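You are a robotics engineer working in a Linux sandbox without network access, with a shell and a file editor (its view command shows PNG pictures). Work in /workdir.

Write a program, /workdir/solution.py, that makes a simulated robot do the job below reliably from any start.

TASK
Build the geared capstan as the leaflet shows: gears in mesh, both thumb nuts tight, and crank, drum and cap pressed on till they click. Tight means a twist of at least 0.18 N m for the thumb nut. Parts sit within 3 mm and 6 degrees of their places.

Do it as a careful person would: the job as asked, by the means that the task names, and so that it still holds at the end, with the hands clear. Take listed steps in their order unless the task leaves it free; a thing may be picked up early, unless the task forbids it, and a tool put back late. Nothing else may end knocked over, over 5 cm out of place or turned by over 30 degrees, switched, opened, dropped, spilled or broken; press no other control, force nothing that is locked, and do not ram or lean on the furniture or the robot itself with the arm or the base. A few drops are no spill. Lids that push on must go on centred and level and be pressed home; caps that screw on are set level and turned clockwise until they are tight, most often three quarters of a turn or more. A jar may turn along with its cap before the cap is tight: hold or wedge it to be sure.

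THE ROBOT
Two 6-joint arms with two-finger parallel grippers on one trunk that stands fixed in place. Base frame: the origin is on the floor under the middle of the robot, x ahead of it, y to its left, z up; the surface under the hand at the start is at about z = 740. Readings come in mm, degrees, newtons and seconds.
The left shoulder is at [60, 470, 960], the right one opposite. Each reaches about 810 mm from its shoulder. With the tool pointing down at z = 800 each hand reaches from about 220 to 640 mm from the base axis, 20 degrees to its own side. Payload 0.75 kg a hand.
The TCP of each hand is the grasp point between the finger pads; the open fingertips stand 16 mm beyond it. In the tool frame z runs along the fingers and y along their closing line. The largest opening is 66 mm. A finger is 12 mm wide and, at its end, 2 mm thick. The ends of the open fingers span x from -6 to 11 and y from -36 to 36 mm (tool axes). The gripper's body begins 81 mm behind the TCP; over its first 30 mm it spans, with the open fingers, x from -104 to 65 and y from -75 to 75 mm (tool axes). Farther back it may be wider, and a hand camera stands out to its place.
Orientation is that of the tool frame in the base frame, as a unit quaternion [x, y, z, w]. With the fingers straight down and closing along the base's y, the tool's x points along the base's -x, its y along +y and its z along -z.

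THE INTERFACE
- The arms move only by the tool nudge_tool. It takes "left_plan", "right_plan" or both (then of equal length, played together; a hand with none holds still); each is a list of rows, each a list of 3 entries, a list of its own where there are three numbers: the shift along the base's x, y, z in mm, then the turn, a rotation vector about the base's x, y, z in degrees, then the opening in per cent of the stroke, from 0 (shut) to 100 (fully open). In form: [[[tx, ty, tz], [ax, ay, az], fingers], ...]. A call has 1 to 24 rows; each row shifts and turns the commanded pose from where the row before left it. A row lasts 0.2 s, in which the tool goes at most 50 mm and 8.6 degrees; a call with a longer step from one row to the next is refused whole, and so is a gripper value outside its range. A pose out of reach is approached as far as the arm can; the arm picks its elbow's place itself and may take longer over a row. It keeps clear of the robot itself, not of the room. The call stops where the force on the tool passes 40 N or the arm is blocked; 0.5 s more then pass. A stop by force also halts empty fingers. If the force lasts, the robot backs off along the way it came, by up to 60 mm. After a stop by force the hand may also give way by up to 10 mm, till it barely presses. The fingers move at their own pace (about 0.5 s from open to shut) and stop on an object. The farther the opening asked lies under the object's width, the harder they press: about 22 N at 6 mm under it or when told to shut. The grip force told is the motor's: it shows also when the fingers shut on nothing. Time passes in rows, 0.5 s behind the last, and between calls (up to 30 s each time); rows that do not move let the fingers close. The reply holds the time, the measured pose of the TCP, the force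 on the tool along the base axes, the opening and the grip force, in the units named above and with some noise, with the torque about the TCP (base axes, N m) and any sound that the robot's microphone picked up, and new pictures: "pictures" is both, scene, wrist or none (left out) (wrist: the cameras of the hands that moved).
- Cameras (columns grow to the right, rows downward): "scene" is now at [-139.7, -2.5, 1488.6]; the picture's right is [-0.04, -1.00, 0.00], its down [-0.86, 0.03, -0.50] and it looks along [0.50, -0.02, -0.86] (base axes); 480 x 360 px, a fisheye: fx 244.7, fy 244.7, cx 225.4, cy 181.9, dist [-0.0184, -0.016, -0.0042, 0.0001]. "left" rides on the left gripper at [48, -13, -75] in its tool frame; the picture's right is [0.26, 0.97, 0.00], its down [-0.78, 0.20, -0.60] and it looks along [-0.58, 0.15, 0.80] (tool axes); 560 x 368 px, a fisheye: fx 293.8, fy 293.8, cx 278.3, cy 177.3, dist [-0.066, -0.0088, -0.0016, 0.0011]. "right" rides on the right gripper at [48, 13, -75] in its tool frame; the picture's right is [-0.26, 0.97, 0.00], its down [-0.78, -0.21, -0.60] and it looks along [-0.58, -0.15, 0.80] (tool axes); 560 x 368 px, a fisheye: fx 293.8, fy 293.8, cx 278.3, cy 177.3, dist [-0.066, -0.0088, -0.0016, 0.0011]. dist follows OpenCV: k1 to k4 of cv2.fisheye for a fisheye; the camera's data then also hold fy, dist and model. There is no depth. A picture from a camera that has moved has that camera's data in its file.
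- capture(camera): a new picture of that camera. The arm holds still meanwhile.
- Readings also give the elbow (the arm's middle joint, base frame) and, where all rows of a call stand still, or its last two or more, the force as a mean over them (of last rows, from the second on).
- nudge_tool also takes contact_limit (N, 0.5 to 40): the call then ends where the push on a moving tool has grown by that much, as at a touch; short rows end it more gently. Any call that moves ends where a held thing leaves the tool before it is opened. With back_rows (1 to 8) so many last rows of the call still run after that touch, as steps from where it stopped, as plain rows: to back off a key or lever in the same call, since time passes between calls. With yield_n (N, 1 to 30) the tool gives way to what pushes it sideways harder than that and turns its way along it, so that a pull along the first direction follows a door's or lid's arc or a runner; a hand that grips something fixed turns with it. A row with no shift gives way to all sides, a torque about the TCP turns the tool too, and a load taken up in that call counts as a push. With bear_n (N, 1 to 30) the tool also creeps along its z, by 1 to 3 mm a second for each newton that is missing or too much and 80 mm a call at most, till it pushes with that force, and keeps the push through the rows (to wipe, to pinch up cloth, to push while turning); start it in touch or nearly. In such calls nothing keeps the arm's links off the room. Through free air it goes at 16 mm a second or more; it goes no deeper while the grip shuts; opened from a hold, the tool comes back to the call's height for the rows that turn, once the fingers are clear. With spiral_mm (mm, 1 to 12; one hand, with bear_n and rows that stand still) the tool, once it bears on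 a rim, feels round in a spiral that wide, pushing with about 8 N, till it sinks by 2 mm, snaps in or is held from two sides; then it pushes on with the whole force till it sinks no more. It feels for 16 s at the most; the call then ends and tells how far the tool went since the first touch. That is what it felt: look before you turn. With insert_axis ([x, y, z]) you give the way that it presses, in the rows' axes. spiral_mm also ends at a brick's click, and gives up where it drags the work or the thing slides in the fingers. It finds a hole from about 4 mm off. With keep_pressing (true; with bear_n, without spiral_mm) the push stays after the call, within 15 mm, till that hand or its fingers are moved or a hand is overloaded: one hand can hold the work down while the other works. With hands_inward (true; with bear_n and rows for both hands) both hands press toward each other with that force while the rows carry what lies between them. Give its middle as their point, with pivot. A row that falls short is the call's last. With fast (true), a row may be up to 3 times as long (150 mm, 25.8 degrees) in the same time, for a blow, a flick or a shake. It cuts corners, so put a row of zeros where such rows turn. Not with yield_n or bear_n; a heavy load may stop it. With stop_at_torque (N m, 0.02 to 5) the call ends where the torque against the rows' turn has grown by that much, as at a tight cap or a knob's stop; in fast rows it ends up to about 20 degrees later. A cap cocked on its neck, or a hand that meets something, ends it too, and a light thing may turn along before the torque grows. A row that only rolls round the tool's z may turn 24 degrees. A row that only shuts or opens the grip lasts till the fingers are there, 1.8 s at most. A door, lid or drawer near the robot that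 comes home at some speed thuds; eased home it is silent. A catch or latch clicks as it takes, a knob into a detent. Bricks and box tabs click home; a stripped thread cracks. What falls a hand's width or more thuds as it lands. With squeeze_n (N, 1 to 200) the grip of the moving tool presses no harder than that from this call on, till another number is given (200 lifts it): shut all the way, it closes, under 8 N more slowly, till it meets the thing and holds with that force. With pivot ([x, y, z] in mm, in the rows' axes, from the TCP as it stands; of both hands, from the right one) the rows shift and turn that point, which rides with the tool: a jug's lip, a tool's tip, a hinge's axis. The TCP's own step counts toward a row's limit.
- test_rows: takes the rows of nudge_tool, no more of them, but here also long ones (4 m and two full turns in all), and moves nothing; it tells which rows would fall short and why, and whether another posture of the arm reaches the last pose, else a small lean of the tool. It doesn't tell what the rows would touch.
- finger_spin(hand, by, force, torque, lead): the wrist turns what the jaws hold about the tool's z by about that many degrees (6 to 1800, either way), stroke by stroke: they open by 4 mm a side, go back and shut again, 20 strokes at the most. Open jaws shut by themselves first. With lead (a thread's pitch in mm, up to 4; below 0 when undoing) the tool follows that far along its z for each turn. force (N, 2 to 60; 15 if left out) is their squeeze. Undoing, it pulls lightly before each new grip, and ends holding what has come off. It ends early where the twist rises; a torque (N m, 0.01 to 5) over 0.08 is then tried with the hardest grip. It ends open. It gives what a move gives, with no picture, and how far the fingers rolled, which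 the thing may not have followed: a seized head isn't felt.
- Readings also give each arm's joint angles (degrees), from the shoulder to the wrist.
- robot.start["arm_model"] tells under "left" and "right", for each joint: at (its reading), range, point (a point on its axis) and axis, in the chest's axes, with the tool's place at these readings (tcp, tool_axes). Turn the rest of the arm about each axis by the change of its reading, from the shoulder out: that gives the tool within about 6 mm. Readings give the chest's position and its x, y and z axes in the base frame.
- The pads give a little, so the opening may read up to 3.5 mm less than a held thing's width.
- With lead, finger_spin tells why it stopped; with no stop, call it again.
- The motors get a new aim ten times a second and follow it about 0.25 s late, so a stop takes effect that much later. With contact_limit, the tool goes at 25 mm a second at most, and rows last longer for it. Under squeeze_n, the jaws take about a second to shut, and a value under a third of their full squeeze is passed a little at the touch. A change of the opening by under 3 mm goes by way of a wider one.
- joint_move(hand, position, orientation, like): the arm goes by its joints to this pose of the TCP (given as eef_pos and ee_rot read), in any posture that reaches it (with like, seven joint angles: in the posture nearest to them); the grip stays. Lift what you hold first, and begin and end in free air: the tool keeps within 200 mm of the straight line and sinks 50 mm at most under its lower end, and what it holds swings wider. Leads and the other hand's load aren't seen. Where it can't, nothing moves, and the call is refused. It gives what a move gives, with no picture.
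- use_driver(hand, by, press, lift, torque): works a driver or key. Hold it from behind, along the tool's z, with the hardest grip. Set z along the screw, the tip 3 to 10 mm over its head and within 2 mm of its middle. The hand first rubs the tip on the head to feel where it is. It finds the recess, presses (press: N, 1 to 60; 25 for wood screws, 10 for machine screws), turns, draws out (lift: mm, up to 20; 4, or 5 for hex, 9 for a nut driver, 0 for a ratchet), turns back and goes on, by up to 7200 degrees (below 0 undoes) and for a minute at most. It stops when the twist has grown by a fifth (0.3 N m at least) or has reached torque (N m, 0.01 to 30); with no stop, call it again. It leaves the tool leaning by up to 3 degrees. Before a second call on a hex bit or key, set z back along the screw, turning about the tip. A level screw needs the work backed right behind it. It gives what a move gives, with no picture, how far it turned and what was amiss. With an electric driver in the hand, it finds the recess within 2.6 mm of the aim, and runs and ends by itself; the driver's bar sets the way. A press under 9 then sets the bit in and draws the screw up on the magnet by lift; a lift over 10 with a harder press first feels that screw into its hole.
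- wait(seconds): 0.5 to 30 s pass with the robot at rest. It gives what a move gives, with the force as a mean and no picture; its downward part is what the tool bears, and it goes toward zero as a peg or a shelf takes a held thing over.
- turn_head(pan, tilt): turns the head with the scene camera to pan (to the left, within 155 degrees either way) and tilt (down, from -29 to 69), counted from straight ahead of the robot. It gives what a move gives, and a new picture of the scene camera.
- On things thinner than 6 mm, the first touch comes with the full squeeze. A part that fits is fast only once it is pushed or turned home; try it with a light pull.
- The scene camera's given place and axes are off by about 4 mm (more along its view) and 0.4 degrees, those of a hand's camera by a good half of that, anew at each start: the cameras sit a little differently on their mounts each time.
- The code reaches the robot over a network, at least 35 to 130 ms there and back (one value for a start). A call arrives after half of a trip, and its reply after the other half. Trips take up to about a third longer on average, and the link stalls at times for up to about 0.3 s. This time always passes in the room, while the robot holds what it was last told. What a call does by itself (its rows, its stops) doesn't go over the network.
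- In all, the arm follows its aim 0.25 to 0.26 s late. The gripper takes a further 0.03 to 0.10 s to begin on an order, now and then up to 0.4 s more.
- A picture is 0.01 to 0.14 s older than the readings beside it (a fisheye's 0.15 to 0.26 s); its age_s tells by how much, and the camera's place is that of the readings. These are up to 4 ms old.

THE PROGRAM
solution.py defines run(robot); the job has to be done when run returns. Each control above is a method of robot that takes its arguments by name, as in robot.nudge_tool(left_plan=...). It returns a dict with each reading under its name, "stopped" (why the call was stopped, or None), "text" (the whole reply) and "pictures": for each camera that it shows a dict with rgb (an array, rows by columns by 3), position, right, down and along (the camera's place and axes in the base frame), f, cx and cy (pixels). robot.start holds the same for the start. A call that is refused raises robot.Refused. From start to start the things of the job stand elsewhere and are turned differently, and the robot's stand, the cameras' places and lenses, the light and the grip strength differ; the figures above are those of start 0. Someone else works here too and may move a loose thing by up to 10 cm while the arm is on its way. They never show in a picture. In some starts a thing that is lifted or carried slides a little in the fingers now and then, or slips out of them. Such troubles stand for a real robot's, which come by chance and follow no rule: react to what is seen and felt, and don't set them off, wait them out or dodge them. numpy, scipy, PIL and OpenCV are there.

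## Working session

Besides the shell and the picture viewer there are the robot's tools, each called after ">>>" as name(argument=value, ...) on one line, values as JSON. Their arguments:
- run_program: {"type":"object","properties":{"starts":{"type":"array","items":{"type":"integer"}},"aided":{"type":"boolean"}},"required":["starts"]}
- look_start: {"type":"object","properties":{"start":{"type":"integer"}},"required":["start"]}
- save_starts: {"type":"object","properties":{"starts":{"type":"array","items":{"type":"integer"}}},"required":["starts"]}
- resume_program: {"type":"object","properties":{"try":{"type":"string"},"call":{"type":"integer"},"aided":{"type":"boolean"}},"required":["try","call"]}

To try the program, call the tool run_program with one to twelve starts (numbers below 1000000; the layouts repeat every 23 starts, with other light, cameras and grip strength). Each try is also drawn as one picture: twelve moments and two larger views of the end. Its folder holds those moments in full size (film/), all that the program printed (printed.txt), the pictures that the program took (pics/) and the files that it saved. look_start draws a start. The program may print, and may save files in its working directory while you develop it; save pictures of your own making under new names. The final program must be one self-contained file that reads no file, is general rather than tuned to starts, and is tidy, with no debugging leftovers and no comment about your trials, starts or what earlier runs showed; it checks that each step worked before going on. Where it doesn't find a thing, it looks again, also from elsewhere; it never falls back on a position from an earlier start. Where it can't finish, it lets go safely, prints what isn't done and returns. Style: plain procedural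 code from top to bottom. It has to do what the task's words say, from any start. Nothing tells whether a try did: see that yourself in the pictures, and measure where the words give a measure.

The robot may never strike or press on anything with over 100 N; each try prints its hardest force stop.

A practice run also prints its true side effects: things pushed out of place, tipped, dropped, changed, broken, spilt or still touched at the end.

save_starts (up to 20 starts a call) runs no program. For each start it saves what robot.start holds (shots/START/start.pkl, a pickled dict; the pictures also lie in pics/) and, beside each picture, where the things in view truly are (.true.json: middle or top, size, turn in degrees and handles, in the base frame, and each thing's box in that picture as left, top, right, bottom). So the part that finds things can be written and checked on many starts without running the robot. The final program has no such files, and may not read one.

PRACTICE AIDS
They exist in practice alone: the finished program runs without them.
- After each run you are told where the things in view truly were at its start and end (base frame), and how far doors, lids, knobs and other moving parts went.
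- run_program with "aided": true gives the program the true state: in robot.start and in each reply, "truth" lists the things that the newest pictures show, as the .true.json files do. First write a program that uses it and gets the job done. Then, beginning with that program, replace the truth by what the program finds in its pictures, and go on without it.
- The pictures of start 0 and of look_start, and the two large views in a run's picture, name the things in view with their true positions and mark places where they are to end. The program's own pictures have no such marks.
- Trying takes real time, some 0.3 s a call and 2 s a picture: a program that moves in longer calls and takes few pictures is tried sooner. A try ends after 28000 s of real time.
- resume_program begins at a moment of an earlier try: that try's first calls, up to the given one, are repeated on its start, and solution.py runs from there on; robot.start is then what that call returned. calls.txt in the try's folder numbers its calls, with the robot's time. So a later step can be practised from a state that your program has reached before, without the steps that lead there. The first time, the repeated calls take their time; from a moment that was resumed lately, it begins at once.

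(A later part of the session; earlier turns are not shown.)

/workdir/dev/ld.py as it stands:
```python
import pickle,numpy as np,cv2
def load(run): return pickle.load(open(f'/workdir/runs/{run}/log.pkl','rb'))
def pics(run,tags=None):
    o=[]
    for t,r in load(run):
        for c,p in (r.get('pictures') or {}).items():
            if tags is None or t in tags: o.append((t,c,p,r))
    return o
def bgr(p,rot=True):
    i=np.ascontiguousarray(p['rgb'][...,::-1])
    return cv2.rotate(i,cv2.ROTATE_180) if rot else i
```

```bash
cd /workdir/runs; for s in 24 29 34; do echo "--- $s"; grep -E "stroke" 023_start$s/notes.txt | awk '$3>2050' | cut -c1-118| head -22; done; cd ../dev; python3 - <<'E'
from ld import *
for s in (24,26,29,34):
    L=load(f'023_start{s}'); g=[r['left_grip_force'] for t,r in L if t=='thumb nut' and 23<r['left_width']<26]
    print(s,np.percentile(g,[5,50,95]))
L=load('023_start29')
for t,r in L[622:634]: print(r['n'],{k:v for k,v in r['arguments'].items() if k!='left_plan'},len(r['arguments']['left_plan']),r['left_width'],r['left_eef_pos'],r['left_wrist_force'],r['left_moment'])
print(L[629][1]['text'])
E
```

```text
--- 24
[433] stroke 2100.44 183.69 [-0.04, 0.15, 0.18] [10.6, -6.6, -6.8] 25.0 [-3.17 99.71 54.56]  []
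[440] stroke 2203.12 102.68 [-0.01, 0.03, -0.33] [2.0, -0.5, 0.5] 24.6 [  0.56 100.61  57.75] stopped in row 15 (left 
[447] stroke 2259.01 55.89 [-0.07, -0.21, 0.24] [-7.5, 4.3, 9.3] 22.1 [-7.49 98.2  58.08]  []
[454] stroke 2278.54 19.53 [0.06, 0.15, -0.22] [3.3, -2.0, 1.1] 24.6 [-0.9  99.27 60.23] stopped in row 5 (left hand):
[461] stroke 2333.43 54.89 [-0.09, -0.26, 0.44] [-11.1, 6.1, 8.8] 23.0 [-6.18 98.34 57.74]  []
[468] stroke 2402.52 69.09 [-0.23, -0.11, -0.22] [-1.0, 0.8, 1.8] 20.2 [ -7.47 101.44  57.13] stopped in row 11 (left 
[475] stroke 2432.94 30.42 [0.17, 0.11, -0.55] [-2.1, 1.2, 2.3] 22.1 [-4.45 96.15 58.58] stopped in row 5 (left hand):
[482] stroke 2486.17 53.22 [0.13, 0.11, -0.14] [1.3, -1.5, 1.3] 0.0 [-7.5  94.15 56.43] stopped in row 7 (left hand): 
[590] stroke 2112.45 183.8 [-0.16, -0.21, 0.13] [11.1, -15.1, -2.1] 24.6 [  -1.12 -102.25   55.04]  []
[595] stroke 2192.81 80.36 [-0.02, 0.09, -0.29] [2.2, -2.5, -0.6] 24.6 [   0.19 -100.77   57.66] stopped in row 11 (le
[602] stroke 2248.44 55.63 [-0.28, -0.11, 0.27] [-14.1, 16.8, 5.3] 23.4 [  -8.37 -101.45   59.79]  []
[609] stroke 2250.92 2.48 [-0.07, -0.03, -0.26] [2.5, -0.8, 0.0] 25.0 [ -0.03 -99.35  58.22] stopped in row 3 (left ha
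[616] stroke 2306.65 55.73 [-0.05, -0.05, 0.35] [-14.0, 18.2, -0.6] 24.6 [   0.05 -101.     62.22]  []
[623] stroke 2312.33 5.68 [-0.13, -0.03, -0.22] [6.0, -6.7, 2.2] 25.0 [  2.47 -99.39  58.45] stopped in row 3 (left ha
[630] stroke 2368.01 55.68 [0.18, 0.17, 0.29] [-6.3, 8.9, 1.6] 24.6 [   1.5  -101.68   65.62]  []
[637] stroke 2487.48 119.47 [0.04, 0.11, -0.05] [-1.5, 2.6, -0.5] 0.0 [  -4.93 -116.41   62.03] stopped in row 17 (lef
--- 29
[451] stroke 2084.2 183.06 [-0.01, 0.24, 0.18] [13.0, -4.4, -3.5] 24.4 [  0.51 102.73  57.2 ]  []
[457] stroke 2170.44 86.24 [-0.1, 0.1, -0.32] [0.7, 0.2, 0.3] 24.2 [ -0.45 101.65  57.56] stopped in row 13 (left hand
[464] stroke 2211.97 41.53 [-0.2, -0.04, -0.55] [1.2, 0.1, 0.8] 23.3 [-6.22 95.32 57.08] stopped in row 6 (left hand):
[471] stroke 2255.89 43.91 [-0.1, -0.08, -0.33] [-0.5, 0.7, -0.2] 23.3 [-5.55 95.88 58.56] stopped in row 7 (left hand
[598] stroke 2107.26 183.47 [0.2, 0.31, 0.16] [16.7, -14.0, -0.5] 24.2 [  -1.47 -102.14   57.97]  []
[603] stroke 2190.08 82.81 [0.13, 0.07, -0.28] [4.2, -1.9, 0.8] 24.4 [   0.72 -101.25   57.68] stopped in row 12 (left
[610] stroke 2221.24 31.16 [-0.13, -0.2, -0.2] [6.7, -4.9, 2.5] 24.4 [  -5.86 -102.07   56.7 ] stopped in row 5 (left 
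[617] stroke 2276.94 55.7 [0.16, -0.08, 0.33] [-13.0, 9.7, 1.8] 24.2 [   1.24 -101.01   59.27]  []
[624] stroke 2368.64 91.69 [0.15, 0.05, -0.13] [5.2, -4.0, 0.0] 0.0 [   3.62 -109.66   60.5 ] stopped in row 12 (left 
[631] stroke 2424.37 55.73 [0.04, 0.1, 0.11] [-7.0, 4.9, 0.6] 0.0 [   0.13 -104.24   68.45]  []
[638] stroke 2428.7 4.33 [0.01, -0.15, -0.25] [5.7, -3.8, 1.1] 24.2 [ -0.81 -97.89  58.67] stopped in row 3 (left hand
[645] stroke 2485.06 56.36 [-0.02, -0.22, 0.06] [-11.7, 9.3, 0.5] 17.4 [   7.65 -102.46   62.07]  []
[651] stroke 2492.27 7.21 [0.05, -0.22, -0.3] [6.2, -5.2, 0.9] 23.8 [  0.43 -98.04  57.63] stopped in row 3 (left hand
[658] stroke 2525.56 33.29 [-0.08, -0.03, -0.12] [-15.6, 13.1, 0.8] 0.0 [  8.21 -95.18  67.6 ] stopped in row 5 (left 
[665] stroke 2551.88 26.32 [-0.14, 0.0, -0.09] [-1.8, 0.9, 0.4] 0.0 [  8.09 -94.33  61.33] stopped in row 5 (left hand
--- 34
[442] stroke 2090.2 183.35 [-0.17, -0.12, 0.13] [5.8, -2.7, -0.4] 24.6 [  0.69 101.31  58.87]  []
[448] stroke 2220.8 130.6 [0.08, 0.09, -0.24] [1.6, 0.8, 0.1] 24.6 [  0.46 101.21  56.83] stopped in row 18 (left hand
[455] stroke 2276.54 55.73 [-0.05, 0.11, 0.33] [-15.7, 7.9, 8.1] 21.6 [-6.52 97.06 58.34]  []
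[462] stroke 2291.23 14.69 [0.1, -0.07, -0.25] [1.1, 0.5, -0.9] 24.6 [  1.07 101.07  59.56] stopped in row 4 (left han
[469] stroke 2346.39 55.16 [-0.01, 0.03, 0.22] [-4.8, 2.5, 7.4] 22.3 [-6.27 98.25 57.32]  []
[476] stroke 2395.14 48.75 [-0.06, 0.2, -0.38] [1.4, -0.3, 1.8] 22.8 [-6.48 97.63 57.51] stopped in row 8 (left hand):
[483] stroke 2447.43 52.3 [-0.02, 0.08, -0.56] [2.1, -0.4, 0.1] 23.2 [-5.75 98.   58.17] stopped in row 7 (left hand):
[490] stroke 2472.64 25.21 [0.09, 0.07, -0.59] [1.3, 0.0, 1.7] 22.5 [-2.95 94.74 59.78] stopped in row 4 (left hand): 
[591] stroke 2109.07 183.53 [-0.24, -0.08, 0.16] [8.3, -10.7, -0.5] 24.4 [  -3.12 -103.41   57.86]  []
[598] stroke 2292.04 182.97 [-0.07, -0.02, 0.32] [8.0, -10.9, -2.3] 25.1 [  -0.95 -102.46   59.24]  []
[604] stroke 2319.46 27.42 [0.07, 0.14, -0.22] [12.0, -12.0, 2.6] 24.4 [  4.61 -97.82  58.22] stopped in row 5 (left h
[611] stroke 2375.13 55.68 [-0.08, -0.05, 0.1] [0.7, -0.2, -7.0] 23.0 [   6.95 -100.81   59.82]  []
[617] stroke 2404.21 29.08 [0.11, 0.16, -0.18] [13.9, -14.0, 3.4] 24.4 [  3.16 -98.65  58.06] stopped in row 5 (left h
[624] stroke 2460.44 56.23 [-0.21, -0.19, 0.08] [-0.8, 1.9, -0.5] 23.2 [   7.88 -102.22   62.04]  []
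[631] stroke 2491.77 31.33 [0.12, 0.08, -0.12] [9.5, -10.7, 0.3] 0.0 [  9.58 -91.64  56.99] stopped in row 6 (left han
[638] stroke 2518.33 26.56 [0.07, 0.09, -0.11] [10.6, -10.2, 1.0] 0.0 [  9.26 -92.04  60.89] stopped in row 5 (left ha
[645] stroke 2540.17 21.84 [0.11, 0.04, -0.13] [12.3, -12.5, 0.8] 0.0 [  9.97 -91.6   59.1 ] stopped in row 5 (left ha
24 [23.4 23.9 24.4]
26 [32.45 32.9  33.35]
29 [32.6 33.  33.5]
34 [24.245 25.    25.5  ]
623 {} 2 24.4 [518.4, 111.0, 816.6] [1.2, -1.9, 0.3] [0.21, 0.19, 0.16]
624 {'stop_at_torque': 0.17} 23 0.0 [522.9, 97.6, 817.6] [5.2, -4.0, 0.0] [0.15, 0.05, -0.13]
625 {} 2 49.8 [523.3, 97.6, 816.0] [11.7, -8.6, 0.0] [0.15, 0.03, 0.0]
626 {'fast': True} 4 49.8 [525.4, 109.6, 838.3] [-11.1, 8.8, -1.7] [-0.14, -0.03, -0.07]
627 {} 1 49.8 [525.9, 109.4, 838.7] [8.8, -7.4, 0.6] [0.04, 0.12, -0.1]
628 {} 1 49.7 [521.2, 108.6, 825.9] [15.0, -13.6, 2.4] [0.16, 0.15, 0.1]
629 {} 1 50.2 [521.6, 108.4, 825.5] [-7.8, 5.9, 16.1] [0.25, 0.44, 0.11]
630 {} 2 22.3 [517.7, 109.9, 826.0] [1.1, -0.7, 0.3] [-0.07, -0.03, -0.03]
631 {'stop_at_torque': 0.26} 7 0.0 [520.6, 104.5, 825.4] [-7.0, 4.9, 0.6] [0.04, 0.1, 0.11]
632 {} 2 50.4 [520.9, 102.8, 825.6] [3.2, -2.8, 1.7] [0.04, 0.13, 0.1]
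633 {'fast': True} 3 50.4 [520.6, 110.2, 823.8] [11.3, -10.7, -2.3] [0.02, 0.14, -0.1]
634 {} 1 50.4 [518.2, 112.4, 819.0] [-11.0, 7.8, -0.7] [-0.08, -0.03, -0.07]
clock: 1172.0
left_eef_pos: [517.7, 109.9, 826.0]
left_ee_rot: [-0.475, 0.88, -0.01, 0.001]
left_wrist_force: [1.1, -0.7, 0.3]
left_mean force: [-7.33, 5.69, 17.87]
left_moment: [-0.07, -0.03, -0.03]
left_width: 22.3
left_grip_force: 0.0
left_joint angles: [38.0, 56.4, 0.0, 43.4, 0.5, 79.1, 94.7]
left_elbow: [283.0, 295.9, 1077.0]
right_eef_pos: [276.0, -450.1, 1029.4]
right_ee_rot: [-0.013, 1.0, -0.024, 0.01]
right_wrist_force: [0.0, -0.3, 0.7]
right_mean force: [-0.63, -0.24, -0.18]
right_moment: [0.01, -0.01, 0.03]
right_width: 38.5
right_grip_force: 0.1
right_joint angles: [7.9, -27.3, 0.0, 122.1, -2.9, 84.5, 6.6]
right_elbow: [-24.1, -482.2, 1254.0]
left joints allow a turn about the tool's z of: [270.0, -80.0]
chest position: [-0.1, 0.0, 960.1]
chest axes: [[1.0, 0.0, 0.0], [0.0, 1.0, 0.0], [0.0, 0.0, 1.0]]
head pan, tilt: [8.1, 55.1]
stops so far: 1, the hardest at 40 N
stopped in row 1 (left hand): the force on the tool passed its limit at 40 N (the readings are from after the stop); the commanded pose is now the measured one
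```

```bash
cd /workdir/dev; python3 - <<'E'
from ld import *
def show(run,a,b):
    L=load(run)
    for t,r in L[a-1:b]: print(r['n'],{k:v for k,v in r['arguments'].items() if k!='left_plan'},len(r['arguments']['left_plan']),r['left_width'],r['left_eef_pos'],r['left_wrist_force'],'dz %.1f'%sum(x[0][2] for x in r['arguments']['left_plan']),r['stopped'] or '')
show('023_start26',403,416); print(); show('023_start24',594,604); print(load('023_start29')[623][1]['stopped'])
E
```

```text
403 {'stop_at_torque': 0.17} 24 24.8 [446.7, 224.3, 812.0] [11.6, -5.8, -5.9] dz 8.9 
404 {} 2 50.0 [446.3, 222.8, 813.5] [8.1, -5.0, -3.4] dz 0.0 
405 {'fast': True} 8 50.0 [449.8, 227.8, 812.3] [7.5, -4.5, -3.7] dz -1.9 
406 {} 1 50.0 [449.2, 228.5, 813.3] [0.0, 0.2, -5.3] dz 4.0 
407 {} 1 50.0 [451.7, 226.7, 815.7] [-5.1, 4.1, -1.2] dz -4.3 
408 {} 1 50.0 [447.4, 227.4, 811.3] [1.5, -0.6, 3.2] dz -12.7 
409 {} 2 24.8 [447.6, 227.0, 810.8] [-2.6, 2.5, 2.2] dz 0.0 
410 {'stop_at_torque': 0.17} 24 24.8 [445.7, 224.3, 810.5] [8.6, -5.5, -4.6] dz 14.0 
411 {} 2 49.8 [446.6, 222.1, 812.6] [9.0, -5.6, -3.1] dz 0.0 
412 {'fast': True} 8 49.0 [434.7, 217.0, 808.0] [2.1, -9.2, -2.4] dz -2.1 
413 {} 1 49.0 [435.3, 217.8, 808.2] [-13.8, 2.6, 1.2] dz -7.7 
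414 {} 1 48.8 [440.8, 226.1, 809.0] [-18.5, 5.2, 2.5] dz 4.1 
415 {} 1 49.5 [449.6, 226.2, 812.4] [-14.9, 3.2, 2.0] dz 3.2 
416 {} 2 0.0 [464.0, 239.4, 814.8] [-6.3, 4.0, 0.2] dz 0.0 

594 {} 2 24.6 [424.9, 33.6, 815.4] [6.8, -8.4, 1.6] dz 0.0 
595 {'stop_at_torque': 0.17} 23 24.6 [425.5, 30.4, 814.9] [2.2, -2.5, -0.6] dz 4.3 stopped in row 11 (left hand): the torque grew by the amount asked; the commanded pose is now the measured one
596 {} 2 50.6 [425.4, 30.4, 814.9] [1.3, -1.9, 0.3] dz 0.0 
597 {'fast': True} 4 50.6 [432.2, 33.2, 832.8] [3.9, -4.7, -2.1] dz 24.7 
598 {} 1 50.6 [432.7, 32.1, 832.6] [13.0, -15.2, -1.2] dz 0.1 
599 {} 1 50.6 [426.2, 35.2, 817.8] [14.5, -16.9, -3.0] dz -12.4 
600 {} 1 50.6 [425.4, 32.7, 818.3] [-9.0, 10.9, 1.6] dz -13.8 
601 {} 2 25.0 [424.9, 32.8, 817.9] [-7.4, 10.2, 2.0] dz 0.0 
602 {'stop_at_torque': 0.26} 7 23.4 [417.7, 32.0, 817.2] [-14.1, 16.8, 5.3] dz -1.8 
603 {} 2 50.6 [420.8, 28.2, 816.2] [-11.7, 14.3, 0.9] dz 0.0 
604 {'fast': True} 3 50.6 [421.0, 36.7, 815.8] [12.4, -15.1, -3.0] dz 12.7 
stopped in row 12 (left hand): the held thing left the tool; the commanded pose is now the measured one
```

```bash
cd /workdir; ls; wc -l src/*.py dev/x_*.py; cat dev/build.sh; cat src/10_head.py src/20_arm.py
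```

```text
__pycache__
dev
pics
runs
shots
solution.py
src
start0
  103 src/10_head.py
  220 src/20_arm.py
   97 src/30_shapes.py
  227 src/40_sight.py
   60 src/42_colour.py
  103 src/45_travel.py
   78 src/47_scene.py
  122 src/50_calibrate.py
  108 src/60_measure.py
  175 src/65_survey.py
  196 src/70_handling.py
  207 src/80_build.py
   50 src/90_main.py
   41 dev/x_close.py
   72 dev/x_common.py
   34 dev/x_full.py
   45 dev/x_ins.py
   25 dev/x_j.py
   51 dev/x_survey.py
   18 dev/x_sv.py
 2032 total
#!/bin/bash
# usage: build.sh [extra files appended]  -> solution.py ; also dev/sol.py (library only)
cd /workdir
cat src/*.py > dev/sol.py
cat src/*.py "$@" > solution.py
python3 -m py_compile solution.py
"""Builds the geared capstan from its loose parts, in the order of the leaflet.

The left arm builds; the right arm brings over what the left cannot reach.  Things are found and
measured by fitting their outlines to the hand cameras' pictures, and the same fits calibrate
the arms, whose readings are some degrees off.  Lengths are in mm and angles in radians; a pose
is a 4 x 4 matrix in the base frame, and a thing's origin is the middle of its foot.
"""
from itertools import product
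from types import SimpleNamespace as Record

import cv2
import numpy as np
from scipy.optimize import least_squares
from scipy.spatial import cKDTree
from scipy.spatial.transform import Rotation

DEG = np.pi / 180
TABLE = 740.0
UP = np.array([0.0, 0.0, 1.0])
X_AXIS, Y_AXIS = np.eye(3)[:2]


class Trouble(Exception):
    """A step did not work out."""


class Lost(Trouble):
    """A part is not where it was thought to be."""


# ---------------------------------------------------------------- geometry

def turn(vector):
    """The rotation matrix of a rotation vector."""
    return cv2.Rodrigues(np.asarray(vector, float))[0]


def turn_vector(matrix):
    return Rotation.from_matrix(matrix).as_rotvec()


def pose(position=(0, 0, 0), rotation=np.eye(3)):
    result = np.eye(4)
    result[:3, :3], result[:3, 3] = rotation, position
    return result


def on_table(x, y, yaw=0.0):
    return pose((x, y, TABLE), turn(yaw * UP))


def inverse(frame):
    return pose(-frame[:3, :3].T @ frame[:3, 3], frame[:3, :3].T)


def carry(frame, points):
    """Points given in a frame, in the frame's parent."""
    return np.asarray(points, float) @ frame[:3, :3].T + frame[:3, 3]


def nudged(frame, step):
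    """The frame shifted by step[:3] and turned about its origin by step[3:]."""
    return pose(frame[:3, 3] + step[:3], turn(step[3:6]) @ frame[:3, :3])


def raised(frame, height):
    return pose(frame[:3, 3] + height * UP, frame[:3, :3])


def step_between(start, end):
    return np.r_[end[:3, 3] - start[:3, 3], turn_vector(end[:3, :3] @ start[:3, :3].T)]


def yaw_of(frame):
    return np.arctan2(frame[1, 0], frame[0, 0])


def tilt_of(frame):
    return np.arccos(np.clip(frame[2, 2], -1, 1))


def wrapped(angle, period=2 * np.pi):
    return (angle + period / 2) % period - period / 2


def length(vectors):
    return np.linalg.norm(vectors, axis=-1)


def unit(vectors):
    return vectors / (length(vectors)[..., None] + 1e-12)


def outward(angles):
    """Level unit vectors at these angles."""
    angles = np.asarray(angles, float)
    return np.stack([np.cos(angles), np.sin(angles), np.zeros_like(angles)], -1)


def tool_axes(yaw, lean=0.0):
    """Fingers down, the camera behind them looking along yaw, the tips leaning ahead."""
    return turn(yaw * UP) @ turn((np.pi - lean) * Y_AXIS)


# ---------------------------------------------------------------- the arms

UPPER_ARM, FOREARM, HAND = 305.85, 300.0, 199.8
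FULL_OPENING = 66.0
JOINT_LOW = np.array([-172, -85, -5, -60, -90, -170]) * DEG
JOINT_HIGH = np.array([172, 80.2, 160, 60, 122, 170]) * DEG
STIFFNESS = np.array([43, 265, 227, 10, 37, 10]) * 1000.0  # N mm for each radian of lag
# An arm's errors: six joint offsets, the sag of shoulder, elbow and wrist, a shift of its base.
ERROR_MEAN = np.r_[np.zeros(6), 0.7 * DEG, 0, 0, 0, 0, 0]
ERROR_SPREAD = np.r_[np.array([2, 2, 2, 3.5, 3, 3, 0.4, 0.5, 0.3]) * DEG, 5, 5, 6]


def new_arm(name, start):
    side = 1 if name == "left" else -1
    model = start["arm_model"][name]
    camera_axes = np.array([[0.2561 * side, -0.776, -0.5764],
                            [0.9666, 0.2056 * side, 0.1526 * side],
                            [0.0, -0.5962, 0.8028]])
    arm = Record(name=name, side=side, error=ERROR_MEAN.copy(), held=None, grip=None,
                 shoulder=np.round(np.add(model["point"][1], start["chest position"]), -1),
                 mount=pose((47.8, -12.8 * side, -74.8),
                            Rotation.from_matrix(camera_axes).as_matrix()),
                 mounts=[], opening=FULL_OPENING)
    arm.mount_as_built = arm.mount
    read_arm(arm, start)
    arm.lag = 0.3 * droop(arm.joints)
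    return arm


def read_arm(arm, reply):
    reading = pose(reply[arm.name + "_eef_pos"],
                   Rotation.from_quat(reply[arm.name + "_ee_rot"]).as_matrix())
    arm.joints = joints_for(arm, reading)
    arm.width = reply[arm.name + "_width"]
    if arm.held:
        arm.held.frame = true_tool(arm) @ arm.grip


def chain(arm, joints):
    """The tool's pose, and a point and the axis of each joint."""
    rotation, axes, frames = np.eye(3), [], []
    for angle, axis in zip(joints, (UP, Y_AXIS, Y_AXIS, UP, Y_AXIS, UP)):
        axes.append(rotation @ axis)
        rotation = rotation @ turn(angle * axis)
        frames.append(rotation)
    elbow = arm.shoulder + UPPER_ARM * frames[1][:, 2]
    wrist = elbow + FOREARM * frames[2][:, 2]
    points = np.array([arm.shoulder, arm.shoulder, elbow, wrist, wrist, wrist])
    return pose(wrist + HAND * rotation[:, 2], rotation), points, np.array(axes)


def joints_for(arm, tool):
    """Joint angles, elbow up, for a tool pose; the arm is stretched if that is too far."""
    wrist = tool[:3, 3] - HAND * tool[:3, 2] - arm.shoulder
    cosine = (wrist @ wrist - UPPER_ARM ** 2 - FOREARM ** 2) / (2 * UPPER_ARM * FOREARM)
    bend = np.arccos(np.clip(cosine, -1, 1))
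    waist = np.arctan2(wrist[1], wrist[0])
    lift = (np.arctan2(length(wrist[:2]), wrist[2])
            - np.arctan2(FOREARM * np.sin(bend), UPPER_ARM + FOREARM * cosine))
    rest = (turn(waist * UP) @ turn((lift + bend) * Y_AXIS)).T @ tool[:3, :3]
    twist = wrapped(np.arctan2(rest[1, 2], rest[0, 2]), np.pi)
    rest = turn(-twist * UP) @ rest
    return np.array([waist, lift, bend, twist, np.arctan2(rest[0, 2], rest[2, 2]),
                     np.arctan2(rest[1, 0], rest[1, 1])])


def offset_terms(joints):
    """How each joint's true angle depends on the first nine errors."""
    upper = np.sin(joints[1])
    fore = np.sin(joints[1] + joints[2])
    hand = np.sin(joints[1] + joints[2] + joints[4])
    terms = np.eye(6, 9)
    terms[1, 6], terms[2, 7], terms[4, 8] = 0.7 * upper + 0.4 * fore, fore, hand
    return terms


def true_tool(arm, joints=None):
    """Where the tool truly is at these joint readings."""
    joints = arm.joints if joints is None else joints
    tool = chain(arm, joints + offset_terms(joints) @ arm.error[:9])[0]
    tool[:3, 3] += arm.error[9:]
    return tool


def readings_for(arm, tool):
    """The joint readings at which the tool truly has this pose."""
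    joints = joints_for(arm, pose(tool[:3, 3] - arm.error[9:], tool[:3, :3]))
    return joints - offset_terms(joints - arm.error[:6]) @ arm.error[:9]


def reaches(arm, tool, least_bend=18 * DEG):
    joints = readings_for(arm, tool)
    return (np.all(joints > JOINT_LOW) and np.all(joints < JOINT_HIGH)
            and min(joints[2], joints[2] + arm.error[2]) > least_bend)


def joint_effects(points, axes, about):
    """Shift of a point on the tool, and the tool's turn, for each joint's turn."""
    return np.vstack([np.cross(axes, about - points).T, axes.T])


def droop(joints):
    """How far gravity pulls each joint from its command."""
    upper, fore, hand = np.sin(np.cumsum(joints[[1, 2, 4]]))
    return np.array([0, 1.05 * upper + 0.6 * fore, 0.6 * fore, 0, 0.3 * hand, 0]) * DEG


def friction_band(joints):
    """How far each joint's command must lead before the joint follows."""
    return np.array([0.3, 0.32, 0.28, 0.16, 0.2, 0.36]) * DEG + np.abs(droop(joints)) / 3


# ---------------------------------------------------------------- motion

def call(job, control, **arguments):
    """Uses one of the robot's controls and takes in its readings."""
    try:
        reply = getattr(job.robot, control)(**arguments)
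    except job.robot.Refused as refusal:
        raise Trouble(f"the robot refused {control}: {refusal}") from refusal
    if "clock" in reply:
        for arm in job.arms:
            read_arm(arm, reply)
    job.clicks += "snap" in reply["text"]
    job.log(control, arguments, reply)
    return reply


def row(arm, step=np.zeros(6)):
    return [step[:3].tolist(), (step[3:] / DEG).tolist(), 100 * arm.opening / FULL_OPENING]


def play(job, arm, rows, **options):
    """Plays the rows, in as many calls as they need, up to a stop."""
    for first in range(0, len(rows), 24):
        reply = call(job, "nudge_tool", **{arm.name + "_plan": rows[first:first + 24]}, **options)
        if reply["stopped"]:
            break
    return reply


def steer(job, arm, path, touching=False, push=np.zeros(6), **options):
    """Moves through a list of joint readings, leading each joint by its friction and the push.

    The lag is how far the command is ahead of the joints.  In free air, most of what they miss
    is put down to the model and made up for from then on; in touch, it is what presses.
    """
    last, lag, rows = arm.joints, arm.lag, []
    command = chain(arm, last + lag - droop(last))[0]
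    for joints in path:
        band = friction_band(joints)
        lag = np.clip(lag + (joints - last) * band / (0.03 * DEG), -band, band)
        lag = np.where(push > 0, band + push, lag)
        aim = chain(arm, joints + lag - droop(joints))[0]
        step = step_between(command, aim)
        share = max(length(step[:3]) / 45, length(step[3:]) / (8.4 * DEG))
        count = int(share / (3 if options.get("fast") else 1)) + 1
        rows += [row(arm, step / count)] * count
        command, last = aim, joints
    reply = play(job, arm, rows, **options)
    arm.lag = lag + (last - arm.joints) * (1 if touching else 0.3)
    if reply["stopped"]:
        arm.lag = droop(arm.joints)
        if not touching:
            raise Trouble(f"the {arm.name} arm was stopped: {reply['stopped']}")
    return reply


def line(arm, start, end, stride):
    """Joint readings along a straight line between two true poses."""
    step = step_between(start, end)
    count = int(max(length(step[:3]) / stride, length(step[3:]) / (7.5 * DEG))) + 1
    return [readings_for(arm, nudged(start, step * (index + 1) / count)) for index in range(count)]


def move(job, arm, goal, stride=25, **options):
    return steer(job, arm, line(arm, true_tool(arm), goal, stride), **options)


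def settle(job, arm, goal, point=(0, 0, 0), within=(1, 1, 0.9), tries=4):
    """Works a point of the tool to its place in the goal, within (aside, up, degrees)."""
    for _ in range(tries):
        tool = true_tool(arm)
        miss = np.r_[carry(goal, point) - carry(tool, point), step_between(tool, goal)[3:]]
        if (length(miss[:2]) < within[0] and abs(miss[2]) < within[1]
                and length(miss[3:]) < within[2] * DEG):
            return True
        _, points, axes = chain(arm, arm.joints + arm.error[:6])
        effects = joint_effects(points, axes, carry(tool, point))
        weights = np.r_[np.array([1, 1, 0.5]) / 0.3, np.full(3, 2 / (within[2] * DEG))]
        step = np.linalg.solve(effects, miss)
        free = np.abs(step) > np.r_[0.02, 0.02, 0.04, np.full(3, 0.4 * within[2])] * DEG
        step = np.zeros(6)
        step[free] = np.linalg.lstsq(effects[:, free] * weights[:, None], miss * weights)[0]
        steer(job, arm, [arm.joints + step])
    return False


def bear(job, arm, goal, force, aside=(0, 0), rock=0.0, twist=0.0):
    """Presses down at a pose by shoulder and elbow alone, which keeps the hand upright.

    The wrist shifts the fingertips aside, and rocks and twists them so that nothing sticks.
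    """
    tool, points, axes = chain(arm, arm.joints + arm.error[:6])
    effects = joint_effects(points, axes, carry(tool, [0, 0, 25]))
    joints = readings_for(arm, goal)
    joints[3:5] += np.linalg.solve(effects[:2, 3:5], aside)
    phases = np.linspace(0, 2 * np.pi, 11 if rock or twist else 3)[1:]
    path = np.tile(joints, (len(phases), 1))
    path[:, 4] += rock / length(effects[:2, 4]) * np.sin(2 * phases)
    path[:, 5] += twist * np.sin(phases)
    push = -force * effects[2] / STIFFNESS * [0, 1, 1, 0, 0, 0]
    return steer(job, arm, path, touching=True, push=push)


def set_opening(job, arm, opening, **options):
    arm.opening = float(np.clip(opening, 0, FULL_OPENING))
    return play(job, arm, [row(arm)] * 2, **options)
```

```bash
cd /workdir; cat src/70_handling.py src/80_build.py src/90_main.py
```

```text
# ---------------------------------------------------------------- picking up and setting down

# Each part's width at the grip, and the heights of the grip's middle and of the fingertips.
GRIPS = {"short spacer": (15, 7, 2.5), "long spacer": (15, 13, 5), "pillar": (16, 22, 12),
         "pinion": (15.6, 32, 20), "blue gear": (26.6, 16, 11), "yellow gear": (26.6, 16, 11),
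         "output gear": (15.6, 16, 11), "bridge bar": (30, 5.5, 2), "thumb nut": (26, 8, 2.5),
         "crank": (40, 7, 2), "drum": (33.7, 34, 20), "cap": (22, 4, 1.5),
         "stud": (5.7, 45, 36)}
PAD_X = 2.5  # the middle of the finger pads in the tool frame
HOVER = 42.0
MOST_LEAN = 56 * DEG


def opening_for(part):
    return min(GRIPS[part.name][0] + 20, FULL_OPENING)


def grasp_pose(part, yaw, lean):
    _, middle, tips = GRIPS[part.name]
    axes = tool_axes(yaw, lean)
    tool = pose(part.frame[:3, 3] + middle * UP - axes @ [PAD_X, 0, 16 - middle + tips], axes)
    lowest = carry(tool, FINGER[0][:4])[:, 2].min()
    return raised(tool, max(part.frame[2, 3] + tips - lowest, 0))


def grasp_yaws(part):
    """The pads lie along the bar, and on two teeth each of a small gear."""
    if part.name == "bridge bar":
        return yaw_of(part.frame) + np.array([90, 270]) * DEG
    if part.name in ("blue gear", "yellow gear"):
        return yaw_of(part.frame) + np.arange(15, 360, 30) * DEG
    return np.arange(0, 360, 10) * DEG


def above(arm, tool, height=HOVER):
    return drawn_in(arm, tool, tool[2, 3] + height, 0)


def room_for(arm, tool, points, columns):
    """The hand's clearance at a pose and on its way down to it."""
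    if not reaches(arm, tool) or carry(tool, BODY_POINTS)[:, 2].min() < TABLE + 5:
        return -np.inf
    return min(clearance(carry(stop, points), columns)
               for stop in (tool, above(arm, tool, 20), above(arm, tool)))


def strain(arm, tool):
    """A cost for postures that are stretched or twisted."""
    joints = readings_for(arm, tool) / DEG
    return (0.05 * abs(joints[5] + 40 * arm.side) + 0.1 * abs(joints[3])
            + 0.3 * max(0, 45 - joints[2]) + 2 * max(0, joints[1] - 77))


def plan_grasp(job, arm, part, most_lean, near=None):
    """The best grasp in reach: upright if it can be, clear of others, the wrist little rolled."""
    columns, points = obstacles(job, part), hand_points(arm, opening_for(part), holding=False)
    best = np.inf, None
    for lean, yaw in product(np.arange(0, most_lean + 1e-6, 4 * DEG), grasp_yaws(part)):
        if lean / DEG > best[0]:
            break
        tool = grasp_pose(part, yaw, lean)
        room = room_for(arm, tool, points, columns)
        if room > 2:
            cost = lean / DEG + 3 * max(14 - room, 0) + strain(arm, tool)
            if near is not None:
                cost += length(step_between(near, tool)[3:]) / DEG
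            if cost < best[0]:
                best = cost, tool
    return best


def pick_up(job, arm, part, most_lean=0.0):
    """Measures the part from above and from between the fingers, grips it and lifts it."""
    arm.opening, tool = opening_for(part), None
    for reach in (16, 6, 6):
        before, tool = tool, plan_grasp(job, arm, part, most_lean, tool)[1]
        if tool is None:
            raise Trouble(f"the {arm.name} hand has no way to grip the {part.name}")
        if before is not None and length(step_between(before, tool)[:3]) < 6:
            break
        travel(job, arm, above(arm, tool))
        fit = locate(job, inspect(job, arm), part, reach)
        job.note("hover", part.name, fit.found, fit.score, step_between(part.frame, fit.frame)[:3])
        if fit.score < 0.2:
            raise Lost(f"the {part.name} is not where it was")
        part.frame = fit.frame
    move(job, arm, above(arm, tool, 20))
    move(job, arm, tool, 10)
    settle(job, arm, tool, within=(1.2, 0.8, 1.2))
    fit = locate(job, inspect(job, arm), part, 2)
    job.note("at grasp", part.name, fit.found, fit.score, step_between(part.frame, fit.frame)[:3], step_between(tool, true_tool(arm)) / np.r_[1, 1, 1, DEG, DEG, DEG])
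    part.frame = fit.frame
    set_opening(job, arm, 0)
    job.note("width", arm.width)
    if abs(arm.width + 1.5 - GRIPS[part.name][0]) > 4:
        raise Trouble(f"the fingers did not close on the {part.name}")
    arm.held, arm.grip = part, inverse(true_tool(arm)) @ part.frame
    arm.grip[1, 3] -= carry(arm.grip, GRIPS[part.name][1] * UP)[1]
    move(job, arm, above(arm, true_tool(arm), 30), 10)


def let_go(job, arm, rise=HOVER):
    part, arm.held = arm.held, None
    move(job, arm, true_tool(arm), touching=True)
    set_opening(job, arm, GRIPS[part.name][0] + 12)
    move(job, arm, above(arm, true_tool(arm), rise), 12)


def holding_at(arm, position, heading):
    """The tool pose, looking along heading, that holds its part upright with its foot here."""
    tool = inverse(arm.grip)
    tool = pose(position, turn((heading - heading_of(tool)) * UP)) @ tool
    return tool


def heading_of(tool):
    return np.arctan2(-tool[0, 1], tool[1, 1])


def plan_set_down(job, arm):
    """Where to put the held part so that the building arm gets at it as well as may be."""
    part, columns = arm.held, obstacles(job)
    points, radius = hand_points(arm, GRIPS[part.name][0] + 12), length(skin(part)[:, :2]).max()
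    spots = GRID[::2, ::2][grown(job.table, -8)[::2, ::2]]
    spots = spots[length((spots - arm.shoulder)[:, :2]) < 730]
    room = np.array([clearance(spot[None], columns, 80) for spot in spots]) - radius
    costs = (0.5 * np.maximum(length((spots - job.builder.shoulder)[:, :2]) - 545, 0)
             + np.maximum(40 - room, 0) + 0.03 * length(spots - part.frame[:3, 3]))
    best = np.inf, None
    for index in sorted(np.flatnonzero(room > 14), key=lambda index: costs[index]):
        if costs[index] > best[0] - 15:
            break
        cost, tool = np.inf, None
        for heading in np.arange(0, 360, 15) * DEG:
            option = holding_at(arm, spots[index], heading)
            space = room_for(arm, option, points, columns)
            if space > 5 and 3 * max(14 - space, 0) + strain(arm, option) < cost:
                cost, tool = 3 * max(14 - space, 0) + strain(arm, option), option
        if cost + costs[index] < best[0]:
            there = Record(name=part.name, frame=tool @ arm.grip)
            cost += costs[index] + min(plan_grasp(job, job.builder, there, 0)[0], 60)
            if cost < best[0]:
                best = cost, tool
    if best[1] is None:
        raise Trouble(f"there is no free place for the {part.name}")
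    return best[1]


def set_down(job, arm):
    """Stands the held part on the table."""
    tool = plan_set_down(job, arm)
    spot, heading = (tool @ arm.grip)[:3, 3], heading_of(tool)
    travel(job, arm, above(arm, tool, 25))
    check_grip(job, look(job, arm))
    tool = holding_at(arm, spot, heading)
    move(job, arm, raised(tool, 2), 8)
    for press in (1.5, 2.5, 3.5, 5):
        bear(job, arm, raised(tool, -1), press)
        if arm.held.frame[2, 3] < TABLE + 0.8:
            break
    part = arm.held
    job.note("set down", part.name, part.frame[:3, 3], tilt_of(part.frame) / DEG, press)
    part.frame = on_table(*part.frame[:2, 3], yaw_of(part.frame))
    let_go(job, arm)


def check_grip(job, view):
    arm = view.arm
    fit = measure_held(job, view)
    grip = inverse(true_tool(arm)) @ fit.frame
    job.note("held", arm.held.name, fit.found, step_between(arm.grip, grip) / np.r_[1, 1, 1, DEG, DEG, DEG])
    arm.grip, arm.held.frame = grip, fit.frame


def bring(job, part):
    """Moves a part, by either arm, until the building arm can grip it from straight above."""
    for _ in range(4):
        if plan_grasp(job, job.builder, part, 0)[0] < 45:
            return
        shift(job, part)


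def shift(job, part):
    arm = min(job.arms, key=lambda arm: plan_grasp(job, arm, part, MOST_LEAN)[0]
              - 12 * (arm is job.builder))
    make_way(job, arm)
    pick_up(job, arm, part, MOST_LEAN)
    set_down(job, arm)


def make_way(job, arm):
    for other in job.arms:
        if other is not arm:
            park(job, other)


# ---------------------------------------------------------------- building

# The leaflet's steps: the part, its pin's y on the plate, the pin's tip and the part's seat.
STEPS = [("short spacer", -18, 52.3, 12), ("long spacer", -54, 47.3, 12),
         ("pinion", 54, 47.3, 12), ("blue gear", 18, 52.3, 12),
         ("yellow gear", -18, 52.3, 23), ("output gear", -54, 47.3, 34),
         ("pillar", 100, 69.5, 12), ("pillar", -100, 69.5, 12), ("bridge bar", 0, 69.5, 46),
         ("thumb nut", 100, 69.5, 55), ("thumb nut", -100, 69.5, 55),
         ("crank", 54, 64.8, 57), ("drum", -54, 64.8, 57), ("cap", -54, 103, 96)]
PRESSED = "crank", "drum", "cap"
THREAD_START, PITCH = 61.0, 1.0


def far_stud(plate_frame):
    return Record(name="stud", frame=plate_frame @ pose((0, -100, 0)))


def dragged(frame, shift):
    """About where the plate ends when its far stud is pulled by a level shift."""
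    for _ in range(10):
        aside, along, _ = frame[:3, :3].T @ shift / 10
        frame = frame @ pose((0.36 * aside, along, 0), turn(aside / 156 * UP))
    return frame


def view_plate(job):
    arm = job.builder
    travel(job, arm, viewpoint(arm, job.plate.frame[:3, 3], -25 * DEG, 0, 0, 230))
    view = look(job, arm)
    fit = fit_plate_from_afar(view, job.plate)
    job.note("view plate", fit.found, step_between(job.plate.frame, fit.frame) / np.r_[1, 1, 1, DEG, DEG, DEG])
    job.plate.frame = on_table(*fit.frame[:2, 3], yaw_of(fit.frame))


def draw_plate_near(job):
    """Slides the plate by its far stud until the builder can stand upright over that stud."""
    arm, plate = job.builder, job.plate
    stud = far_stud(plate.frame)
    excess = length((stud.frame[:3, 3] - arm.shoulder)[:2]) - 572
    if excess < 10:
        return
    inward = np.arctan2(*(arm.shoulder - stud.frame[:3, 3])[1::-1])
    columns, options = obstacles(job, plate), []
    for angle in np.arange(-40, 41, 5) * DEG:
        shift = outward(inward + angle) * min(excess, 62) / np.cos(angle)
        end = dragged(plate.frame, shift)
        moved = step_between(plate.frame, end)
        cost = (2 * max(10 - clearance(carry(end, skin(plate)), columns), 0) + 0.1 * length(shift)
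                + 5 * max(length(moved[:2]) - 40, 0) + 5 * max(abs(moved[5]) / DEG - 22, 0))
        options.append((cost, shift))
    cost, shift = min(options, key=lambda option: option[0])
    job.note("drag", cost, shift)
    tool = plan_grasp(job, arm, stud, MOST_LEAN)[1]
    arm.opening = opening_for(stud)
    travel(job, arm, above(arm, tool))
    move(job, arm, tool, 10)
    settle(job, arm, tool, within=(1.5, 2, 2))
    set_opening(job, arm, 0)
    goal = aim = nudged(true_tool(arm), np.r_[shift, 0, 0, 0])
    for _ in range(6):
        move(job, arm, aim, 6, touching=True)
        miss = step_between(true_tool(arm), goal)[:3]
        job.note("dragging", miss, arm.width)
        if miss @ unit(shift) < 4 and length(miss[:2]) < 9:
            break
        aim = nudged(aim, np.r_[0.8 * miss, 0, 0, 0])
    move(job, arm, true_tool(arm))
    plate.frame = dragged(plate.frame, (shift - miss) * [1, 1, 0])
    set_opening(job, arm, opening_for(stud))
    move(job, arm, above(arm, true_tool(arm)), 12)
    arm.opening = FULL_OPENING
    view_plate(job)


def over_pin(job, arm, y, height, twist=0.0):
    """The tool pose that holds its part on a pin's line, the fingers across the row of pins."""
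    local = holding_at(arm, (0, y, height), -90 * DEG + twist)
    if arm.held.name == "bridge bar":
        local = pose((0, y, height), turn(-wrapped(yaw_of(local @ arm.grip), np.pi) * UP)) @ pose(
            (0, -y, -height)) @ local
    return job.plate.frame @ local


def line_up(job, arm, y, tip, twist=0.0):
    travel(job, arm, over_pin(job, arm, y, tip + 22))
    view = look(job, arm)
    check_grip(job, view)
    fit = measure_plate(job, view)
    job.note("plate", fit.found, fit.extent, step_between(job.plate.frame, fit.frame) / np.r_[1, 1, 1, DEG, DEG, DEG])
    put_plate(job, fit.frame)
    goal = over_pin(job, arm, y, tip + 2.5, twist)
    move(job, arm, goal, 5)
    settle(job, arm, goal, arm.grip[:3, 3], (1, 1.5, 0.4 if arm.held.name == "bridge bar" else 0.9))


def put_plate(job, frame):
    job.plate.frame = frame
    for thing in job.things:
        if thing.seat is not None:
            thing.frame = frame @ thing.seat


def on_plate(job, thing):
    return inverse(job.plate.frame) @ thing.frame


def seek_pin(job, arm, y, tip, depth=2.5):
    """Feels for the pin with the held part, bearing lightly, until the part has sunk on it."""
    goal = over_pin(job, arm, y, tip - 0.5)
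    aside, force, clicks = np.zeros(2), 3.5, job.clicks
    across = unit(np.cross(UP, goal[:3, 3] - arm.shoulder))[:2]
    for index, offset in enumerate((0, 0, 0, 0, 1.2, 1.2, -1.2, -1.2, 2.4, 2.4, -2.4, -2.4)):
        r = bear(job, arm, goal, force, aside + 2 * offset * across, rock=min(2.5 * index, 3 + abs(offset)))
        height = on_plate(job, arm.held)[2, 3]
        tell(job, arm, r, "seek")
        if height < tip - depth or job.clicks > clicks:
            return
        force = min(force + 1, 6)
        if height > tip - 1:
            aside += 0.7 * ((goal @ arm.grip)[:2, 3] + offset * across - arm.held.frame[:2, 3])
    raise Trouble(f"the {arm.held.name} does not find its pin")


def slide_down(job, arm, seat, twist=0.0):
    """Guides the held part down its pin, rocking and twisting it where it sticks."""
    start, stuck = true_tool(arm), 0
    foot = on_plate(job, arm.held)[:3, 3]
    start = over_pin(job, arm, foot[1], foot[2])
    start[:3, 3] += foot[0] * job.plate.frame[:3, 0]
    height = foot[2]
    while height > seat + 1 and stuck < (6 if height > seat + 3 else 1):
        aim = max(height - (2 if stuck else 9), seat)
        r = bear(job, arm, raised(start, aim - foot[2]), 3 + stuck, rock=2.0 * (stuck > 0), twist=twist * stuck)
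        tell(job, arm, r, "slide")
        before, height = height, on_plate(job, arm.held)[2, 3]
        stuck = stuck + 1 if before - height < 1.5 else 0
    return height < seat + 3


def press_home(job, arm, seat, clicks):
    """Presses the held part harder and harder until it has clicked."""
    for force in (6, 8, 11, 14):
        r = bear(job, arm, raised(true_tool(arm), -0.5), force, rock=1.5 * (job.clicks == clicks))
        tell(job, arm, r, "press")
        if job.clicks > clicks:
            return
    raise Trouble(f"the {arm.held.name} does not click")


def screw_down(job, arm, y, seat):
    """Turns the nut down its stud, stroke by stroke, until its twist tells that it is tight."""
    def around_stud(heading):
        axes = tool_axes(heading)
        tips = max(THREAD_START - PITCH * total / (2 * np.pi), seat + 0.8) + 2
        return job.plate.frame @ pose([0, y, tips] - axes @ [PAD_X, 0, 16], axes)

    def heading_now():
        return heading_of(inverse(job.plate.frame) @ true_tool(arm))

    def roll(angle, stride, **options):
        angles = np.linspace(0, angle, int(np.ceil(abs(angle) / stride)) + 1)[1:]
        path = [readings_for(arm, around_stud(heading)) for heading in heading_now() - angles]
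        return steer(job, arm, path, touching=True, **options)

    nut, total, stops = arm.held, 0.0, 0
    for force in (4, 5, 6):
        if on_plate(job, nut)[2, 3] > THREAD_START + 1:
            r = bear(job, arm, over_pin(job, arm, y, THREAD_START), force, rock=2)
            tell(job, arm, r, "nut down")
    for stroke in range(24):
        if stroke:
            arm.held = None
            set_opening(job, arm, 50)
            roll(-95 * DEG - arm.joints[5], 24 * DEG, fast=True)
            settle(job, arm, around_stud(heading_now()), (PAD_X, 0, 10), (1, 1, 1.5), 3)
            set_opening(job, arm, 0)
            if abs(arm.width + 1 - GRIPS[nut.name][0]) > 3:
                raise Trouble("the fingers have lost the thumb nut")
        before = arm.joints[5]
        stroke = 56 * DEG if stops else min(150 * DEG - before, 184 * DEG)
        reply = roll(stroke, 8 * DEG, stop_at_torque=0.26 if stops else 0.17)
        total += arm.joints[5] - before
        job.note("stroke", total / DEG, (arm.joints[5] - before) / DEG, reply["left_moment"], reply["left_wrist_force"], arm.width, carry(inverse(job.plate.frame) @ true_tool(arm), [PAD_X, 0, 16]), (reply["stopped"] or "")[:60], [l for l in reply['text'].split('\n') if l.startswith('heard')])
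        stops = stops + 1 if reply["stopped"] else 0
        if stops == 3:
            arm.held = nut
            return
    raise Trouble("the thumb nut does not get tight")


def mount(job, part, y, tip, seat):
    """Puts the part that the builder holds on its pin, makes it fast if it is to be, and lets go."""
    arm, clicks = job.builder, job.clicks
    line_up(job, arm, y, tip)
    job.mark()
    seek_pin(job, arm, y, tip)
    if part.name == "thumb nut":
        screw_down(job, arm, y, seat)
    elif part.name in PRESSED:
        press_home(job, arm, seat, clicks)
    elif not slide_down(job, arm, seat, 4 * DEG):
        raise Trouble(f"the {part.name} does not go down to its seat")
    part.seat = pose((0, y, seat), turn(yaw_of(on_plate(job, part)) * UP))
    let_go(job, arm)
    put_plate(job, job.plate.frame)


# ---------------------------------------------------------------- the job

def new_job(robot):
    plate, leaflet, *parts = things = [Record(name=name, frame=None, seat=None) for name in (
        "bedplate", "leaflet", *(step[0] for step in STEPS))]
    arms = [new_arm(name, robot.start) for name in ("left", "right")]
    return Record(robot=robot, arms=arms, builder=arms[0], plate=plate, leaflet=leaflet, parts=parts,
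                  things=things, clutter=np.zeros(GRID.shape[:2]), clicks=0)


def get_ready(job):
    """Finds the plate, calibrates the arms on it, finds the parts and draws the plate into reach."""
    for arm in job.arms:
        move(job, arm, rest_pose(arm), 35)
    read_scene(job)
    map_clutter(job, [job.overview], job.table)
    views = calibrate(job)
    study_fixtures(job, views)
    survey(job, job.plate.frame[:3, 3], 490, [sort_colours(job, view) for view in views])
    job.mark()
    make_way(job, job.builder)
    draw_plate_near(job)


def next_part(job, name):
    """The loose part of this name that is handiest for the builder."""
    def distance(part):
        return np.inf if part.frame is None else length(part.frame[:3, 3] - job.builder.shoulder)

    return min((part for part in job.parts if part.name == name and part.seat is None), key=distance)


def do_step(job, name, y, tip, seat):
    part = next_part(job, name)
    place = job.plate.frame[:3, 3]
    for attempt in range(3):
        try:
            if part.frame is None:
                find(job, part, place)
            if not job.builder.held:
                bring(job, part)
                make_way(job, job.builder)
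                pick_up(job, job.builder, part)
            mount(job, part, job.crank_end * y, tip, seat)
            return
        except Lost as trouble:
            print(trouble)
            place, part.frame = part.frame[:3, 3], None
```

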